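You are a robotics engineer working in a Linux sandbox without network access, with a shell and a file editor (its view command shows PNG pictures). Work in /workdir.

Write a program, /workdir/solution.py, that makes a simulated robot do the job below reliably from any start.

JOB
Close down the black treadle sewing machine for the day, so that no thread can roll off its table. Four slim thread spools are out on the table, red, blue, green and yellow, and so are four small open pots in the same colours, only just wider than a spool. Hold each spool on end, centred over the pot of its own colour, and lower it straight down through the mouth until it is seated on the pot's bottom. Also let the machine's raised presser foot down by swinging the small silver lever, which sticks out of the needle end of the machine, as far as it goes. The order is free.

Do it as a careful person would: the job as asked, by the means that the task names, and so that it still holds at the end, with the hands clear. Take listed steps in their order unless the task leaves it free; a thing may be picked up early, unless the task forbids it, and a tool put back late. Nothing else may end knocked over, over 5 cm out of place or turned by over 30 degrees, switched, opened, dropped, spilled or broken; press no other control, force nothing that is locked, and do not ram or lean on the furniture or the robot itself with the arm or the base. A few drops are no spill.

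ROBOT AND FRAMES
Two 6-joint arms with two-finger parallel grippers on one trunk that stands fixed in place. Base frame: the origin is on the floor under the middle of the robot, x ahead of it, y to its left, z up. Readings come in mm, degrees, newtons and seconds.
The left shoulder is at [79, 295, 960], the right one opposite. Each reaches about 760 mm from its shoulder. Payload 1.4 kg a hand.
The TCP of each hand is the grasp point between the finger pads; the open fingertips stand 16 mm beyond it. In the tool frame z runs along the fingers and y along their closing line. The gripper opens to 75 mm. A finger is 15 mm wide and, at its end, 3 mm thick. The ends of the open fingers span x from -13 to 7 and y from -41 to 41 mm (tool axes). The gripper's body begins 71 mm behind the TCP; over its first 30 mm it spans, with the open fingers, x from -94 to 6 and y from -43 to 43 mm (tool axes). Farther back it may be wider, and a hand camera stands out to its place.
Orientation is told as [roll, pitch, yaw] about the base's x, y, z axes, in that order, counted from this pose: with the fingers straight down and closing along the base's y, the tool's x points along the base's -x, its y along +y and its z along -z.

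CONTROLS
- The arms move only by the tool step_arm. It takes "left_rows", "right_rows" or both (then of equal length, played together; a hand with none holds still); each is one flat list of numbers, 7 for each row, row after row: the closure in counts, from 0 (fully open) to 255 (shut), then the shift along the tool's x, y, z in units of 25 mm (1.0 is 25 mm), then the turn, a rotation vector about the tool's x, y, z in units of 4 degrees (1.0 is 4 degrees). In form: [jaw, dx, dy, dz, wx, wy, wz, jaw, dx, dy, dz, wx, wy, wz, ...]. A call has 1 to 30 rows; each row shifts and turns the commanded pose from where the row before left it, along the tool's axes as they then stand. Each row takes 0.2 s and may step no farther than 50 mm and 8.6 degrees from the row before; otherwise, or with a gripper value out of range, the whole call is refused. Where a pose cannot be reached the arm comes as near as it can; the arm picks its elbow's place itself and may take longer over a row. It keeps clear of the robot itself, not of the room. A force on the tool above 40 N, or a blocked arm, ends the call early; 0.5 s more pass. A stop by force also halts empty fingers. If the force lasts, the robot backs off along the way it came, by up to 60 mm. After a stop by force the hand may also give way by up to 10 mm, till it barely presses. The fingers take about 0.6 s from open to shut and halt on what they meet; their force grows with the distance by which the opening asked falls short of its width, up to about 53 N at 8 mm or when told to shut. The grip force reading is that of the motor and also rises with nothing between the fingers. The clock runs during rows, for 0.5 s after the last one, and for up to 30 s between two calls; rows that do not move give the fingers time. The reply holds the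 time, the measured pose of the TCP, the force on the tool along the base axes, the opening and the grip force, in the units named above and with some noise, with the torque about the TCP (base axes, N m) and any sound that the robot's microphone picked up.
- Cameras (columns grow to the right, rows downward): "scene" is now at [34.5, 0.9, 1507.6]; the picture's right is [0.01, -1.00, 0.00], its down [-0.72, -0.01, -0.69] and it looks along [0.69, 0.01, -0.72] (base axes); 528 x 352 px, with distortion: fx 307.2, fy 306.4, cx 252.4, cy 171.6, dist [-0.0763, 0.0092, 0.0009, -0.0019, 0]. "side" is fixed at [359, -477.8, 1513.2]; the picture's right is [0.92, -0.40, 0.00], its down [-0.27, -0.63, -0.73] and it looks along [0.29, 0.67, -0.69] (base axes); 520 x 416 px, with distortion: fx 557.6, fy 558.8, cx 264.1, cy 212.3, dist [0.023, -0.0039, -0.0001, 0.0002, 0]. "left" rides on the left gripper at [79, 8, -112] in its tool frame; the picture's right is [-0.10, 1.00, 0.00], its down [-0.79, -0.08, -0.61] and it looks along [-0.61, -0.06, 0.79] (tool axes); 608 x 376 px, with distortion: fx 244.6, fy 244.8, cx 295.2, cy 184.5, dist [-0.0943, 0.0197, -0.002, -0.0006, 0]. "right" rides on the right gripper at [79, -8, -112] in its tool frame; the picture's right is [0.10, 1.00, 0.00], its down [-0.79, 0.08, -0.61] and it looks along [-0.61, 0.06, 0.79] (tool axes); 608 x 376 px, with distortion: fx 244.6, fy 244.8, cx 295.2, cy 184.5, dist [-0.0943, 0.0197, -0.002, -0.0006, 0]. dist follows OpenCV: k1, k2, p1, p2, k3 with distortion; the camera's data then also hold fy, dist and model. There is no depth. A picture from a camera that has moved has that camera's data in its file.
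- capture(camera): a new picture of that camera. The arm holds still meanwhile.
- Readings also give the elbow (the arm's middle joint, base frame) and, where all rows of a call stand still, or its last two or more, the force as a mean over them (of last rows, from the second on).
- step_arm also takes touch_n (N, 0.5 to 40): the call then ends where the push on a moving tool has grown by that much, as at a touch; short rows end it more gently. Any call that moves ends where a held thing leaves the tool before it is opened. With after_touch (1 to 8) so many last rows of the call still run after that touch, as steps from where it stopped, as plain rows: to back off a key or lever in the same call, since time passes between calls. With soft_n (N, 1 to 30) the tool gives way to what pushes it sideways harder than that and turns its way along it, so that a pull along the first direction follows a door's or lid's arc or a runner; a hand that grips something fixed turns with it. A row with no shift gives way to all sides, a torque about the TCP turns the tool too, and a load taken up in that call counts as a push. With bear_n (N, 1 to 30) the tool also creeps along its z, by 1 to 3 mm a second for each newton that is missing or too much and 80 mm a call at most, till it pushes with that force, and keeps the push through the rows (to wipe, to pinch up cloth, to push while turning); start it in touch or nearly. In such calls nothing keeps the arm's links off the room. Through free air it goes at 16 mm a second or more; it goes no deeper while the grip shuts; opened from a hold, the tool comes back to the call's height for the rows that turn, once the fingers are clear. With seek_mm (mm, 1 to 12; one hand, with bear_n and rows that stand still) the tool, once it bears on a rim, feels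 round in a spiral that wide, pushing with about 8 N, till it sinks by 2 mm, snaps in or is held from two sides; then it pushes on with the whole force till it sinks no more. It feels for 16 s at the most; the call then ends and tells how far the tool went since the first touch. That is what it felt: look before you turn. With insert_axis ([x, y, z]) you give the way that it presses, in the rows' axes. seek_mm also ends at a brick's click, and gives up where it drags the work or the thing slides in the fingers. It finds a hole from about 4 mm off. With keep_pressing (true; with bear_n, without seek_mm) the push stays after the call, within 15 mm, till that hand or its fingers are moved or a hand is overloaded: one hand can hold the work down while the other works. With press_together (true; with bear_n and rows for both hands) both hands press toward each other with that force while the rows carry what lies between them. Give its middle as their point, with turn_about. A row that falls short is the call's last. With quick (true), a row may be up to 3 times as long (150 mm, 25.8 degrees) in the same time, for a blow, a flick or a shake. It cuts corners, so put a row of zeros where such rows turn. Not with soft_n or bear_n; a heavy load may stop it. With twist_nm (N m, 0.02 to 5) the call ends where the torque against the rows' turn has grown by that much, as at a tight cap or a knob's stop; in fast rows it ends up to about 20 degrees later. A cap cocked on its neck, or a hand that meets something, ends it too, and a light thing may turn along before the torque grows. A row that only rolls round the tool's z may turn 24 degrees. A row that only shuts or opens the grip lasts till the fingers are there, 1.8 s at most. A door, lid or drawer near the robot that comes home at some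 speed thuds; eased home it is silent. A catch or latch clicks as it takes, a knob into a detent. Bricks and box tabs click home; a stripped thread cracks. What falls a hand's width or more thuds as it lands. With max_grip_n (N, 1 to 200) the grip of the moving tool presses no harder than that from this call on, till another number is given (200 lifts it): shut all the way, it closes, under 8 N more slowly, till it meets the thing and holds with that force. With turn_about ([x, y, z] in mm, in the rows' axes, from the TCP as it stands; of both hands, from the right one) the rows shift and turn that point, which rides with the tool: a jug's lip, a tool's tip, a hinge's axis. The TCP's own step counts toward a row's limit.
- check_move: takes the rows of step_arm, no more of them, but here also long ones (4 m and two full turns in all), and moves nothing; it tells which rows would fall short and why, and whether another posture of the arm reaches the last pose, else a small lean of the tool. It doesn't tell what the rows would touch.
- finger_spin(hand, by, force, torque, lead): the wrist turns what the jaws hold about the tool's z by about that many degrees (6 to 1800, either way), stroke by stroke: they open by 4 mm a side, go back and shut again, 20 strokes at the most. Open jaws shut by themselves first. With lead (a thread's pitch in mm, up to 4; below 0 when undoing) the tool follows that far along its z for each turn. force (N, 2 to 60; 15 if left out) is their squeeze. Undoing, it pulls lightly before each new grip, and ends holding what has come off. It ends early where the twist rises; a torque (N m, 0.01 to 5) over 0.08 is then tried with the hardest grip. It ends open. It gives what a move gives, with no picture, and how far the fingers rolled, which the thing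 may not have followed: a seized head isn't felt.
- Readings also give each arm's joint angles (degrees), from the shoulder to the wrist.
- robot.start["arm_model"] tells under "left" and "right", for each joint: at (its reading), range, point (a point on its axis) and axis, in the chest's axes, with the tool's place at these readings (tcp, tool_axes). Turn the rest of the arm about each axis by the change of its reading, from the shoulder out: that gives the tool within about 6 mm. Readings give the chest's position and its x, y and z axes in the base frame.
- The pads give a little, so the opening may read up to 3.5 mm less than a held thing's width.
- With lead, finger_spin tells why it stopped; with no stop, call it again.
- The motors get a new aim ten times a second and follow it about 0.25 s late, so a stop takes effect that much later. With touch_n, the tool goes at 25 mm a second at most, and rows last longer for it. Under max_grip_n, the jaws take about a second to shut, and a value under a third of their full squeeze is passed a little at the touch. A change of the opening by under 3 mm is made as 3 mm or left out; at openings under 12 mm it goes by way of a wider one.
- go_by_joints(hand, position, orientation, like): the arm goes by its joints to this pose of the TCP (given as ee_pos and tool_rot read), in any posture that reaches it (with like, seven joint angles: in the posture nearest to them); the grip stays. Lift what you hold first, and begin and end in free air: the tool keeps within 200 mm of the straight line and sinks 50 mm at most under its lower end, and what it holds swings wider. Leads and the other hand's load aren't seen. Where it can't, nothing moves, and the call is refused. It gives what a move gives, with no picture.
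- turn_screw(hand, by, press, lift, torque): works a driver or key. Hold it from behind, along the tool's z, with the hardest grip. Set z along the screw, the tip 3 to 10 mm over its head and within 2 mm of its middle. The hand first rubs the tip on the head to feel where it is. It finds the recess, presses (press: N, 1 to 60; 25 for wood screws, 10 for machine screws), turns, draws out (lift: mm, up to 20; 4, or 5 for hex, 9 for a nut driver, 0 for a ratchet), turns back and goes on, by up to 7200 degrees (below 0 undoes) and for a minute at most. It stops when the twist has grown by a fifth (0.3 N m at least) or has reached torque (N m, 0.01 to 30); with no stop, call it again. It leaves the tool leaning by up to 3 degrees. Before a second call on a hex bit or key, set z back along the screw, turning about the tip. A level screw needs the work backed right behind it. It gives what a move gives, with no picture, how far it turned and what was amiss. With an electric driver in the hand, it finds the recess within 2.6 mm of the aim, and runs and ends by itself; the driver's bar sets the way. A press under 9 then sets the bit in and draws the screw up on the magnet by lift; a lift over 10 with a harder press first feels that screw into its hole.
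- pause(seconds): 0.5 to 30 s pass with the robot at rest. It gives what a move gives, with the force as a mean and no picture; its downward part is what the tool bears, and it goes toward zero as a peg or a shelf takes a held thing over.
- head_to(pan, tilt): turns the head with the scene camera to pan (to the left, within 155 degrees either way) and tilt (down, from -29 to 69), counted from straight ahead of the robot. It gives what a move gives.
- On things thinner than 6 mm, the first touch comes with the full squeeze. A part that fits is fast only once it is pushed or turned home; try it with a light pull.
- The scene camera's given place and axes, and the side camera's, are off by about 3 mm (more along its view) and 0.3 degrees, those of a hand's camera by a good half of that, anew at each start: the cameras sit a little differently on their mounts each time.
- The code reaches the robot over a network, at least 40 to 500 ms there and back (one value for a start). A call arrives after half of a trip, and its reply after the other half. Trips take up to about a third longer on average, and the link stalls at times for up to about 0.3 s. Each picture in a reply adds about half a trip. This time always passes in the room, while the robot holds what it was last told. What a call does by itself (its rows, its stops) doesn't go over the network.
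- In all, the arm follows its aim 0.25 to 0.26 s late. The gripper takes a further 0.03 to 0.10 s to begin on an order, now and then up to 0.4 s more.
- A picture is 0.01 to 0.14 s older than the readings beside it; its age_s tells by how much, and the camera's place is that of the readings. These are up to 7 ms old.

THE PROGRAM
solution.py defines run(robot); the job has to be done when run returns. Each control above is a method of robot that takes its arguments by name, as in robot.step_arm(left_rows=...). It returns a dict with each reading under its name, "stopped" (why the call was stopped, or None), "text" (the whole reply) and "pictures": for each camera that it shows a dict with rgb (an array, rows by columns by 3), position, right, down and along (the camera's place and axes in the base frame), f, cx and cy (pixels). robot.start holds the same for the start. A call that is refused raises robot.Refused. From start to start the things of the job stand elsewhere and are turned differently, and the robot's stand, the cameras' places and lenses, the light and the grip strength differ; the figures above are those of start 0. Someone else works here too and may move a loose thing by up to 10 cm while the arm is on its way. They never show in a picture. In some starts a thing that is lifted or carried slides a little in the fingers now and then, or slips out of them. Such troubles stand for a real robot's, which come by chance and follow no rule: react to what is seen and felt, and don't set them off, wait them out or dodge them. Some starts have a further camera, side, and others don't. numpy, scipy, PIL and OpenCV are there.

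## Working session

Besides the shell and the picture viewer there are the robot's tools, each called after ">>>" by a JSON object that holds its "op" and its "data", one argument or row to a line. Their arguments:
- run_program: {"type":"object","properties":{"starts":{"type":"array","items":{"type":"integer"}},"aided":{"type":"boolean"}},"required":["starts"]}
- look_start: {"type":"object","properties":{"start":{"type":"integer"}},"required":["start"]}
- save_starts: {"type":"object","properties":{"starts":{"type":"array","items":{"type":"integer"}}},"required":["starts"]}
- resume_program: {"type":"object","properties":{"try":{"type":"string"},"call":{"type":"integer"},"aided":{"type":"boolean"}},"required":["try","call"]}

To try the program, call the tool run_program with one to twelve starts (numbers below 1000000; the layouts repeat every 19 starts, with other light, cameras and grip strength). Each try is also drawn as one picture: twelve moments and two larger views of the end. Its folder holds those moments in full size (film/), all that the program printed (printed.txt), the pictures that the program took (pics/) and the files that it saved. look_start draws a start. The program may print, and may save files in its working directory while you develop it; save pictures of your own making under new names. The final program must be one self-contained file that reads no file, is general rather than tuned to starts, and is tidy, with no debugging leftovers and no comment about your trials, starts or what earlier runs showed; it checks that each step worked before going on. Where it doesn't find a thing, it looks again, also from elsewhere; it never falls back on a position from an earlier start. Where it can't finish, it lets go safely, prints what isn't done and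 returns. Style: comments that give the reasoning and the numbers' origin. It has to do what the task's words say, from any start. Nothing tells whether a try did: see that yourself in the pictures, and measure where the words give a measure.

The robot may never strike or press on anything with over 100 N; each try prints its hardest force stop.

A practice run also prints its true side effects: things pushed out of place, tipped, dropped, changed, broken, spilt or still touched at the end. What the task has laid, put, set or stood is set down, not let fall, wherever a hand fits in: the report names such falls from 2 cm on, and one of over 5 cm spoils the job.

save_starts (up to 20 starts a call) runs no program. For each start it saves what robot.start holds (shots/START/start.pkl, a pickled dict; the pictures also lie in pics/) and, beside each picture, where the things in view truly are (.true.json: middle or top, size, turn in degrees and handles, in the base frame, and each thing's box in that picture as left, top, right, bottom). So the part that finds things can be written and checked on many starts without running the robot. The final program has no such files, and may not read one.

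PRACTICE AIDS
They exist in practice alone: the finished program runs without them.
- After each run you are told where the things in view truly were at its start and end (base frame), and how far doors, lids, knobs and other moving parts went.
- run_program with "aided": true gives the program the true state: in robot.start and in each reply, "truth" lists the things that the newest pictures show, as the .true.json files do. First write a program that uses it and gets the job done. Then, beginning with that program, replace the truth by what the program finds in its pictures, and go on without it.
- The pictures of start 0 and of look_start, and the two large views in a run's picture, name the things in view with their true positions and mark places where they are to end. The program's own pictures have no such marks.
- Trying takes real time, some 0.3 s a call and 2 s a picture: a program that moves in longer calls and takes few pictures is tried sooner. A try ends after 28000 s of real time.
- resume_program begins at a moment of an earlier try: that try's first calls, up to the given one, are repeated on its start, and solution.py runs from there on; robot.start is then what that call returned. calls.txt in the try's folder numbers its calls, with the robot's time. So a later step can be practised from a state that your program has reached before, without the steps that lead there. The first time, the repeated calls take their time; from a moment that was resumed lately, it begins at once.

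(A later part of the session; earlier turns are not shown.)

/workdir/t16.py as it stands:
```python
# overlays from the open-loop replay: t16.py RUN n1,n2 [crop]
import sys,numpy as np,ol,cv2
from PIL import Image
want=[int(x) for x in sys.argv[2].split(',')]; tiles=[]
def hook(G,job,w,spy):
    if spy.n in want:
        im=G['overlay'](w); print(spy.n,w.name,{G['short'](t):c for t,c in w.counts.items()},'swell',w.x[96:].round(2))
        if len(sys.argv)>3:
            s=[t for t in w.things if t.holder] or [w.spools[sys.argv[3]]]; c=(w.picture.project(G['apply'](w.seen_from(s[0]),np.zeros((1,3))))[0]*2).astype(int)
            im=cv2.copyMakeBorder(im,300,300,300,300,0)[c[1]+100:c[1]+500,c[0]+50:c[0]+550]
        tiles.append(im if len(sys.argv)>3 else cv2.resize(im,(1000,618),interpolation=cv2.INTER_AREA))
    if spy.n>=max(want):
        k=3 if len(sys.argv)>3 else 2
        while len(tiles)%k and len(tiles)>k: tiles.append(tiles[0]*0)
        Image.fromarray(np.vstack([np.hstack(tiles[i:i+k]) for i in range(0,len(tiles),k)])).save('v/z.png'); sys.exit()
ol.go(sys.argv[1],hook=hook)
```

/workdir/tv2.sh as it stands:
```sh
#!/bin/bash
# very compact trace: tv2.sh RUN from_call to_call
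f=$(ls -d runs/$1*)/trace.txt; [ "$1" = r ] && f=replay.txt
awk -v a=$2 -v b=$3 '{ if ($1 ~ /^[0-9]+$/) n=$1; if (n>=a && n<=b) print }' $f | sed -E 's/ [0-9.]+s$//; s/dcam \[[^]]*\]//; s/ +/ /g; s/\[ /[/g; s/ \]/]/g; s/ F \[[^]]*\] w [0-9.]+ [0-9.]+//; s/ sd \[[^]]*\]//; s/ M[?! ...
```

View /workdir/v/z.png

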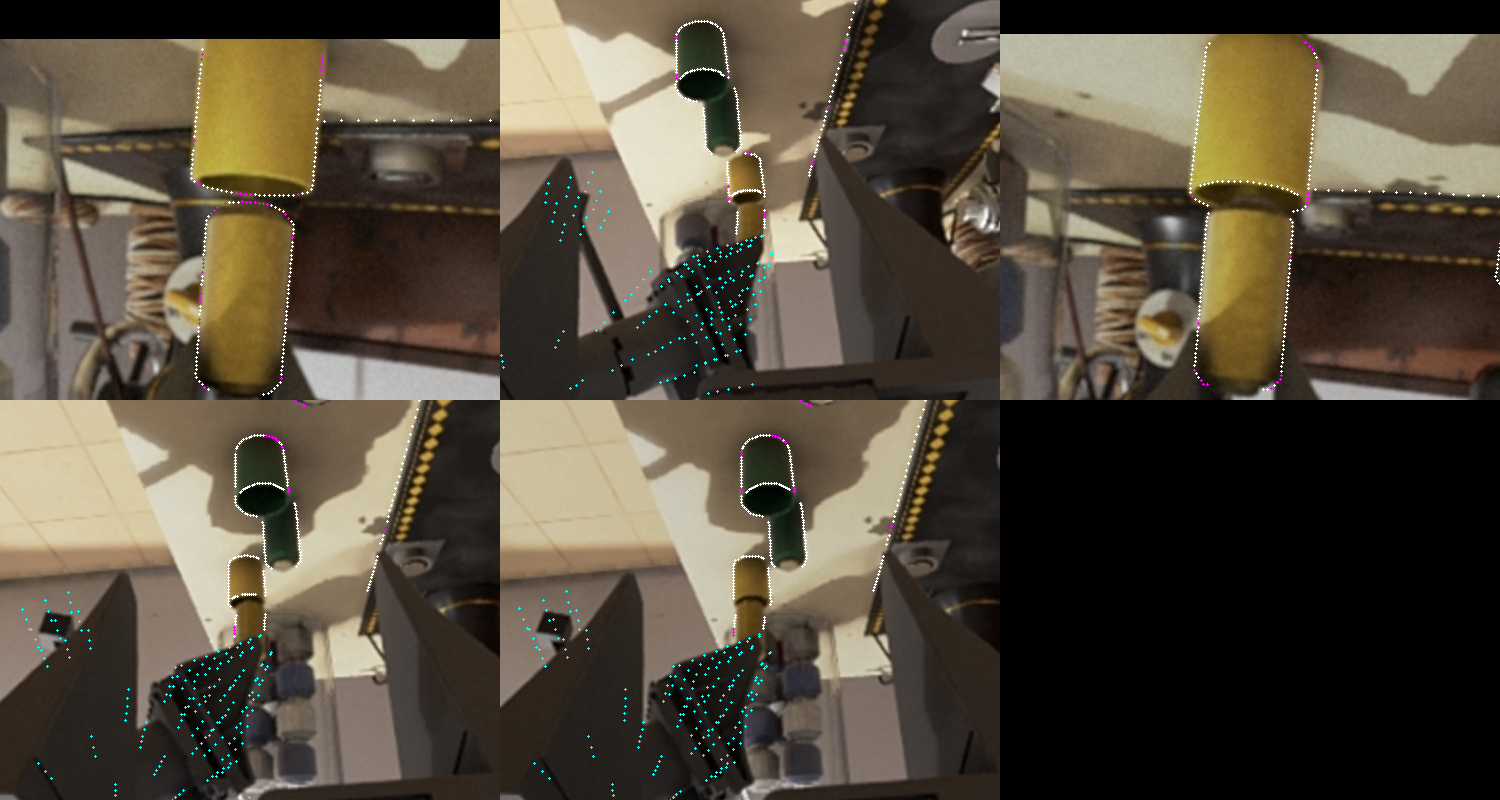

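```bash
cd /workdir
./tv2.sh 013_start4 470 560 's/ (rs|bs|gs|ys|rp|bp|gp|yp)[?!]?[0-9]+\/[0-9]+//g' | tail -32; cat x3.py
```

```text
498 step L 6 t872 [689.3, 71.8, 882.6] 
 pull 5.0 angle 11.0 off [0.6 2.4 -0.2] lag [0.4 -2.2 -1.2 -5.8 0.3 1.1] [15.3]
499 step L 6 t874 [690.4, 76.1, 899.1] heard: click
 pull 5.0 angle -4.0 off [-0.2 5. -1.2] lag [0. -2.1 -1.2 -6.8 1.4 1.4] [1.0]
500 step L 6 t876 [690.9, 76.9, 900.2] 
 pull 5.0 angle -5.0 off [0. 5.6 -1.2] lag [-0. -2.1 -1.5 -6.4 1.5 1.6] [-0.0]
501 step L 6 t879 [689.1, 78.1, 896.8] stopped in row 6 (left hand): the arm was blocked (hand on something outside); the commanded pose is now the measured one
TROUBLE in lower_foot the left arm was stopped: stopped in row 6 (left hand): the arm was blocked (hand on something outside); the commanded pose is now the measured one
Traceback (most recent call last):
 File "solution.py", line 1560, in run
 try: (globals().get('EXPERIMENT') or Job.run)(Job(Spy(robot)))
 ~~~~~~~~~~~~~~~~~~~~~~~~~~~~~~~~~~~~~~~~^^^^^^^^^^^^^^^^^
 File "solution.py", line 1477, in run
 self.lower_foot()
 ~~~~~~~~~~~~~~~^^
 File "solution.py", line 1552, in g
 try: return f(self, *a, **k)
 ~^^^^^^^^^^^^^^^
 File "solution.py", line 1457, in lower_foot
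 self.swing_lever(arm, stance)
 ~~~~~~~~~~~~~~~~^^^^^^^^^^^^^
 File "solution.py", line 1428, in swing_lever
 ease_to(arm.straining(world.joints_for(arm, pinching(world, stance, aim)[0]), pull * along))
 ~~~~~~~^^^^^^^^^^^^^^^^^^^^^^^^^^^^^^^^^^^^^^^^^^^^^^^^^^^^^^^^^^^^^^^^^^^^^^^^^^^^^^^^^^^^^
 File "solution.py", line 1422, in ease_to
 self.check(arm, arm.send(list(arm.command + eased(3)[:, None] * (command - arm.command))))
 ~~~~~~~~~~^^^^^^^^^^^^^^^^^^^^^^^^^^^^^^^^^^^^^^^^^^^^^^^^^^^^^^^^^^^^^^^^^^^^^^^^^^^^^^^^
 File "solution.py", line 1196, in check
 raise Trouble(f"the {arm.side} arm was stopped: {stopped}")
<run_path>.Trouble: the left arm was stopped: stopped in row 6 (left hand): the arm was blocked (hand on something outside); the commanded pose is now the measured one

WALL 2646 cpu 61 {'go_by_joints': (25, 86), 'head_to': (1, 2), 'capture': (230, 531), 'step_arm': (245, 1971)}
import an2
_l2=World.look
def _tl(self,name):
    if name!='scene' and not getattr(self,'fixed',0):
        self.fixed=1
        self.place(self.machine,frame([716.,218,760],turn([0,0,-45])),0)
        for c,k,f,_ in an2.objects(0): self.place((self.spools if k=='spool' else self.pots)[c],frame(f),0.3*self.STANDING)
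        c0=self.contours
        def cont(thing,pose,clear):
            if thing.kind=='machine' and not getattr(self,'draw',0): return []
            return c0(thing,pose,clear)
        self.contours=cont
    return _l2(self,name)
World.look=_tl
_ov=overlay
def overlay(w):
    im=_ov(w); p=w.picture; S=2
    V=w.seen_from(w.machine)
    L=V@frame(PIVOT,turn([50,0,0]))
    def line(T,a,b,col):
        q=p.project(apply(T,np.linspace(a,b,8))); q=((q+.5)*S-.5)*16
        cv2.polylines(im,[q.round().astype(np.int32)],False,col,1,cv2.LINE_AA,4)
    def box(T,lo,hi,col):
        C=np.array(list(itertools.product(*zip(lo,hi))),float)
        for a in C:
            for b in C:
                if (a!=b).sum()==1 and (a<=b).all(): line(T,a,b,col)
    box(L,[-8,-74,8.5],[8,-52,15.5],(0,255,0)); line(L,[0,0,0],[0,-53,10],(0,255,0))
    box(V,*MACHINE_BOXES[3],(255,255,0)); box(V,[17,-77,113],[47,-52,143],(255,0,0))
    return im
def EXPERIMENT(job):
    for side, arm in job.arms.items():
        arm.go(PARKED[side])
    job.survey()
    job.lower_foot()
_ov2=overlay
def overlay(w):
    w.draw=1; im=_ov2(w); w.draw=0; print(w.name,w.camera(w.name)[:3,3]); return im
```

```bash
cd /workdir && ls && wc -l src/* && cat build.sh && cat src/a_geometry.py src/b_arm.py
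```

```text
ALL.py
__pycache__
an1.py
an2.pkl
an2.py
an3.py
an4.pkl
an4.py
an5.py
build.sh
e1.py
e2.py
e3.py
exp_lib.py
kin.py
lib.py
mont.py
ol.py
pics
replay.py
replay.txt
runs
shots
solution.py
src
src_bak1
start0
t1.py
t10.py
t11.py
t12.py
t13.py
t14.pkl
t14.py
t15.py
t16.py
t17.py
t18.py
t19.py
t2.py
t20.py
t3.py
t4.py
t5.py
t6.py
t7.py
t8.py
t9.py
tr.py
tv.sh
tv2.sh
v
vis.py
x.py
x2.py
x3.py
  144 src/a_geometry.py
  180 src/b_arm.py
  154 src/c_picture.py
  335 src/d_world.py
  105 src/e_survey.py
  266 src/f_plan.py
  321 src/g_job.py
   90 src/z_dev.py
 1595 total
#!/bin/bash
# build.sh [final | extra.py]
cd /workdir
if [ "$1" = final ]; then cat src/[a-y]_*.py > solution.py; else cat src/[a-z]_*.py $1 > solution.py; fi
python3 -m py_compile solution.py && wc -l solution.py
"""Put four thread spools into their pots and let the sewing machine's presser foot down.

The arms' readings are some millimetres and degrees off, and a spool has only about 2.5 mm of
play in its pot. So one Kalman filter holds the places of the things together with the errors
of the arms and cameras, and every picture corrects it by the outlines of the things in view.
The arms move in short legs with a look after each. Units are mm, degrees and newtons.
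"""
import functools
import itertools

import cv2
import numpy as np

UP = np.array([0.0, 0.0, 1.0])

# ---------------------------------------------------------------------------- the things
# Sizes measured on the things themselves. Round things are given as rings (radius, height).
TABLE = 760.0
TABLE_HUE = np.array([0.05, -0.17])  # log of red and of blue to green, under a neutral camera
COLOURS = ("red", "blue", "green", "yellow")
SPOOL_R, SPOOL_H = 12.5, 56.0
POT_R, POT_H, POT_FLOOR = 17.0, 38.0, 4.0
RINGS = {
    "spool": np.array([[9.4, 3.0], [12.35, 6.2], [12.35, 50.2], [9.4, 53.5]]),  # the thread
    "core": np.array([[6.5, 53.0], [6.5, 56.0]]),                             # its pale tube
    "pot": np.array([[15.5, 0.6], [16.45, 38.3]]),
}
MOUTH_R = 15.2
GRIP_POINT = np.array([0, 0, 46.0])  # where the pads have a spool
JAR_R, JAR_MOUTH_R, JAR_H = 63.0, 50.0, 254.0

# The machine's frame lies on the table under the lever's pivot: x runs along the machine to
# the hand wheel, y to its back. Boxes are (lowest corner, highest corner).
BED_X, BED_Y, BED_H = (-33.0, 343.0), (-117.0, 63.0), 3.0
GOLD_ROWS_Y = (-103.0, 49.0)
TABLE_FRONT = -300.0
BARE_TABLE = np.array(list(itertools.product(range(-200, 250, 12), range(-280, -130, 12), [0.0])))
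MACHINE_BOXES = np.array([
    [[-33, -117, 0], [343, 63, 5]],      # bed
    [[120, -115, 0], [200, -55, 20]],    # bobbin on its slide
    [[20, -48, 0], [48, -2, 87]],        # needle and presser foot
    [[9, -52, 87], [55, 8, 230]],        # head
    [[17, -78, 114], [50, -52, 200]],    # tension knob and take-up arm
    [[55, -55, 130], [400, 10, 235]],    # arm and hand wheel
    [[235, -75, 0], [345, 30, 200]],     # pillar and stitch dial
    [[-135, 5, 0], [-30, 150, 80]],      # ball of rags
    [[-15, -76, 64], [4, 5, 135]],       # the lever, wherever it stands
], float)
# The lever turns about x. With the foot down its paddle lies level, this far from the pivot;
# with the foot raised it is swung down by 50 degrees.
PIVOT, PADDLE = np.array([-6.0, 0, 114]), np.array([0, -63.2, 16.5])
PADDLE_HALF, LEVER_SWING = np.array([8, 11, 3.0]), 50.0


class Trouble(Exception):
    """A step did not work; the text says what was seen or felt."""


# ---------------------------------------------------------------------------- poses
def unit(v):
    return v / (np.linalg.norm(v, axis=-1, keepdims=True) + 1e-12)


def ramp(x, low, high):
    return np.clip((x - low) / (high - low), 0, 1)


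def turn(vector):
    """Rotation matrix of a rotation vector in degrees."""
    return cv2.Rodrigues(np.radians(np.asarray(vector, float)))[0]


def frame(position, rotation=np.eye(3)):
    pose = np.eye(4)
    pose[:3, :3], pose[:3, 3] = rotation, position
    return pose


def inverse(pose):
    return frame(-pose[:3, :3].T @ pose[:3, 3], pose[:3, :3].T)


def twist(v):
    """Pose of a shift and a rotation vector."""
    return frame(v[:3], turn(v[3:]))


def untwist(pose):
    r = pose[:3, :3]
    sine = np.array([r[2, 1] - r[1, 2], r[0, 2] - r[2, 0], r[1, 0] - r[0, 1]]) / 2
    angle = np.arctan2(np.linalg.norm(sine), (np.trace(r) - 1) / 2)
    return np.r_[pose[:3, 3], np.degrees(angle) * sine / max(np.linalg.norm(sine), 1e-15)]


def apply(pose, points):
    return points @ pose[:3, :3].T + pose[:3, 3]


def shifted(pose, by):
    return frame(pose[:3, 3] + by, pose[:3, :3])


def turn_onto(a, b):
    """The least rotation that takes direction a to direction b."""
    axis = np.cross(a, b)
    return turn(unit(axis) * np.degrees(np.arctan2(np.linalg.norm(axis), a @ b)))


def jacobian(function, x, columns):
    base = function(x)
    result = np.zeros((len(base), len(x)))
    for k in columns:
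        nudged = x.copy()
        nudged[k] += 1e-3
        result[:, k] = (function(nudged) - base) / 1e-3
    return base, result


FINGERS_DOWN = np.diag([-1.0, 1.0, -1.0])
LENS = {"left": np.array([79.0, 8, -112]), "right": np.array([79.0, -8, -112])}  # tool frame


def hand_axes(yaw, pitch):
    """Tool axes with the closing line level and the fingers raised by pitch towards yaw."""
    return turn([0, 0, yaw]) @ turn([0, -pitch, 0]) @ FINGERS_DOWN


def hand_points(side, opening):
    """Points over the hand's surface in the tool frame, by part, for this opening."""
    def box(xs, ys, zs):
        return np.array(list(itertools.product(xs, ys, zs)), float)

    def finger(sign):  # a wedge, 3 mm thick at its end and 25 mm thick at its root
        return np.vstack([
            box(np.linspace(7, -10 - 60 * t, 2 + int(3 * t)),
                sign * (opening / 2 + np.array([0, 3 + 22 * t])), [16 - 76 * t])
            for t in np.linspace(0, 1, 8)])

    return {
        "finger": finger(1), "other finger": finger(-1),
        "body": box(np.linspace(-94, 6, 5), np.linspace(-43, 43, 5), (-66, -101)),
        "wrist": box((-90, -44, -10), (-36, 0, 36), (-135, -170, -210, -250)),
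        "camera": LENS[side] + box((-10, 8, 26), (-18, 0, 18), (-26, -8, 10)),
    }


# ---------------------------------------------------------------------------- the arms
class Arm:
    """Kinematics of one arm, and moves by joint angles as they are read."""

    # Link sizes from robot.start["arm_model"].
    SHOULDER, UPPER, FORE, FORE_RISE, WRIST, HAND, HAND_OFFSET = 20, 264, 245, 60, 74, 166.4, 44
    SCATTER = np.array([0.08, 0.13, 0.15, 0.2, 0.11, 0.11])  # of where each joint comes to rest
    STIFFNESS = np.array([80, 80, 80, 10, 10, 10.0])  # N m a radian, from torque against lag
    JOINTS = [0, 1, 3, 4, 5, 6]  # the readings hold a seventh joint that is not there

    def __init__(self, robot, side):
        self.robot, self.side = robot, side
        self.sign = 1 if side == "left" else -1
        self.base = np.round(robot.start["chest position"]) + [60, 300 * self.sign, 0]
        self.limits = np.array(robot.start["arm_model"][side]["range"])[self.JOINTS]
        # Friction: a joint comes to rest this far short of its command (moving down, moving
        # up). Measured in small steps, and kept up to date from every free move.
        self.lead = np.array([[-0.26, -1.03, -0.42, -0.38, -0.38, -0.3],
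                              [0.26, 0.7, 0.3, 0.42, 0.38, 0.3]])
        self.jaw, self.partner = 0, None
        self.read(robot.start)
        self.command = self.q.copy()
        self.mount = inverse(self.fk(self.q)) @ picture_pose(robot.start["pictures"][side])
        self.mount[:3, 3] = LENS[side]

    def fk(self, q):
        q = np.radians(q)
        out = np.array([np.cos(q[0]), -self.sign * np.sin(q[0]), 0])
        left = np.array([-out[1], out[0], 0])

        def dipped(angle):
            return np.cos(angle) * out - np.sin(angle) * UP

        dip = q[1] + q[2] - np.pi / 2
        along, across = dipped(dip + q[3]), dipped(dip + q[3] - np.pi / 2)
        wrist = (self.base + self.SHOULDER * out + self.UPPER * dipped(q[1] - np.pi / 2)
                 + self.FORE * dipped(dip) + self.FORE_RISE * dipped(dip - np.pi / 2)
                 + self.WRIST * along)
        z = np.sin(q[4]) * along - self.sign * np.cos(q[4]) * left
        level = np.sin(q[4]) * left + self.sign * np.cos(q[4]) * along
        y = np.cos(q[5]) * level - self.sign * np.sin(q[5]) * across
        x = -np.cos(q[5]) * across - self.sign * np.sin(q[5]) * level
        return frame(wrist + self.HAND * z + self.HAND_OFFSET * x, np.array([x, y, z]).T)

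    def ik(self, pose):
        """Joint angles with the elbow up; beyond its reach the arm is laid straight."""
        x, y, z = pose[:3, :3].T
        wrist = pose[:3, 3] - self.HAND * z - self.HAND_OFFSET * x - self.base
        azimuth = np.arctan2(wrist[1], wrist[0])
        out = np.array([np.cos(azimuth), np.sin(azimuth), 0])
        left = np.array([-out[1], out[0], 0])
        along = unit(z - (z @ left) * left)
        across = (along @ out) * UP - along[2] * out
        level = left * (z @ along) - along * (z @ left)
        reach = wrist - self.WRIST * along - self.SHOULDER * out
        span, fore = np.linalg.norm(reach), np.hypot(self.FORE, self.FORE_RISE)
        bend = np.arccos(np.clip((span ** 2 - self.UPPER ** 2 - fore ** 2)
                                 / (2 * self.UPPER * fore), -1, 1))
        shoulder = (np.arctan2(reach @ out, reach[2])
                    - np.arctan2(fore * np.sin(bend), self.UPPER + fore * np.cos(bend)))
        elbow = bend + np.arctan2(self.FORE_RISE, self.FORE)
        return np.degrees([
            -self.sign * azimuth, shoulder, elbow,
            np.arctan2(-along[2], along @ out) - shoulder - elbow + np.pi / 2,
            np.pi / 2 + self.sign * np.arcsin(z @ left),
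            self.sign * np.arctan2(-y @ across, y @ level)])

    def heading(self):
        """Directions as rows: outward in the plane of the shoulder and elbow, to the left, up."""
        return turn([0, 0, -self.sign * self.q[0]]).T

    def slack(self, q):
        """Degrees left to the nearest joint stop, or to an elbow too straight to hold still."""
        return min((q - self.limits[:, 0]).min(), (self.limits[:, 1] - q).min(), (q[2] - 28) / 2)

    def straining(self, q, force):
        """The command under which the TCP, if held at q, pushes with this force."""
        metres = np.degrees(jacobian(lambda v: self.fk(v)[:3, 3] / 1000, q, range(6))[1])
        return q + np.degrees(force @ metres / self.STIFFNESS)

    def read(self, reply):
        roll, pitch, yaw = reply[self.side + "_tool_rot"]
        axes = turn([0, 0, yaw]) @ turn([0, pitch, 0]) @ turn([roll, 0, 0]) @ FINGERS_DOWN
        # Angles and pose are each rounded to a tenth; together they give the joints more finely.
        pose = frame(reply[self.side + "_ee_pos"], axes)
        q = np.array(reply[self.side + "_joint angles"])[self.JOINTS]
        miss, J = jacobian(lambda v: untwist(inverse(pose) @ self.fk(v)) * np.repeat([0.4, 0.8], 3),
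                           q, range(6))
        self.q = q - np.linalg.solve(J.T @ J + np.eye(6), J.T @ miss)
        self.opening = reply[self.side + "_grip_width"]
        self.force = np.array(reply.get(self.side + "_mean force")
                              or reply[self.side + "_wrist_force"])

    def hear(self, reply):
        self.read(reply)
        self.partner.read(reply)
        return reply

    def send(self, aims, **options):
        """Play these joint commands, one a row. Returns why the call was stopped, or None."""
        commands = []
        for start, end in zip([self.command, *aims], aims):  # a row may step 50 mm, 8.6 degrees
            step = untwist(inverse(self.fk(start)) @ self.fk(end))
            parts = 1 + int(max(np.linalg.norm(step[:3]) / 42, np.linalg.norm(step[3:]) / 7))
            commands += list(np.linspace(start, end, parts + 1)[1:])
        for first in range(0, len(commands), 30):
            rows, last = [], self.fk(self.command)
            for q in commands[first:first + 30]:
                pose = self.fk(q)
                step = untwist(inverse(last) @ pose) / [25, 25, 25, 4, 4, 4]
                rows += [self.jaw] + step.tolist()
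                last = pose
            reply = self.hear(self.robot.step_arm(**{self.side + "_rows": rows}, **options))
            if reply["stopped"]:
                self.command = self.q.copy()
                return reply["stopped"]
            self.command = q
        return None

    def follow(self, path, free=True, **options):
        """Go through these joint angles. Each command runs ahead by its joint's friction; that
        lead is put on gently, lest the joint jump, and taken off at the end, lest it creep."""
        path = np.array([self.q] * 2 + list(path) + [path[-1]])
        ways = np.sign(np.diff(path, axis=0, prepend=[self.q]).round(6))
        for k in range(len(ways) - 2, -1, -1):  # before a joint moves, and after it has stopped
            ways[k] = np.where(ways[k], ways[k], ways[k + 1])
        for k in range(1, len(ways)):
            ways[k] = np.where(ways[k], ways[k], ways[k - 1])
        rest, band = self.lead.mean(axis=0), (self.lead[1] - self.lead[0]) / 2
        commands, share, start = [], np.zeros(6), self.q
        for q, way in zip(path, ways):
            share += np.clip(way - share, -0.5, 0.5)
            commands.append(q + rest + share * band)
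        stopped = self.send(commands + [path[-1] + rest], **options)
        if free and not stopped:
            for j in np.flatnonzero(way * (path[-1] - start) > 0.1):
                side = int(way[j] > 0)
                self.lead[side, j] += 0.25 * np.clip(path[-1, j] - self.q[j], -0.4, 0.4)
        return stopped

    def spare(self, goal, point):
        """Joint angles that do as well as the goal's for a point of the tool, but move fewer
        joints: each joint that moves at all comes to rest a little off. A miss along the way
        that the shoulder would take the point counts only as one of height."""
        def placing(q):
            pose = self.fk(q)
            spin = pose[:3, :3] @ untwist(inverse(self.fk(goal)) @ pose)[3:]
            return np.r_[self.heading() @ apply(pose, point), spin]

        J, ways = jacobian(placing, goal, range(6))[1], []
        J[0] -= J[0, 1] / J[2, 1] * J[2]
        J /= np.array([0.8, 0.3, 2.5, 1.5, 1.5, 3])[:, None]  # misses that matter alike
        for moving in map(np.array, itertools.product((False, True), repeat=6)):
            off = np.where(moving, 0, self.q - goal)
            off[moving] = -np.linalg.pinv(J[:, moving]) @ J @ off
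            scatter = J * (self.SCATTER + 0.05 * abs(goal + off - self.q))
            ways.append((((J @ off) ** 2).sum() + (scatter[:, moving] ** 2).sum(), goal + off))
        return min(ways, key=lambda way: way[0])[1]

    def nudged(self, point, outward, upward):
        """Joint angles that shift a point of the tool by the shoulder and the elbow alone."""
        J = jacobian(lambda q: self.heading()[::2] @ apply(self.fk(q), point), self.q, (1, 2))[1]
        return self.q + np.linalg.pinv(J) @ [outward, upward]

    def go(self, pose):
        """Go to a pose as it is read. This also makes the command known exactly."""
        r = pose[:3, :3] @ FINGERS_DOWN
        angles = [np.arctan2(r[2, 1], r[2, 2]), -np.arcsin(r[2, 0]), np.arctan2(r[1, 0], r[0, 0])]
        self.hear(self.robot.go_by_joints(
            hand=self.side, position=pose[:3, 3].tolist(), orientation=np.degrees(angles).tolist(),
            like=np.insert(self.ik(pose), 2, 0).tolist()))
        self.command = self.ik(pose)

    def grip(self, opening, force=None):
        """Set the opening in mm; with a force, shut on what is there (about a second)."""
        self.jaw = int(round(255 * (1 - opening / 75)))
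        options = {"max_grip_n": force} if force else {}
        return self.send([self.command] * (7 if force else 3), **options)
```

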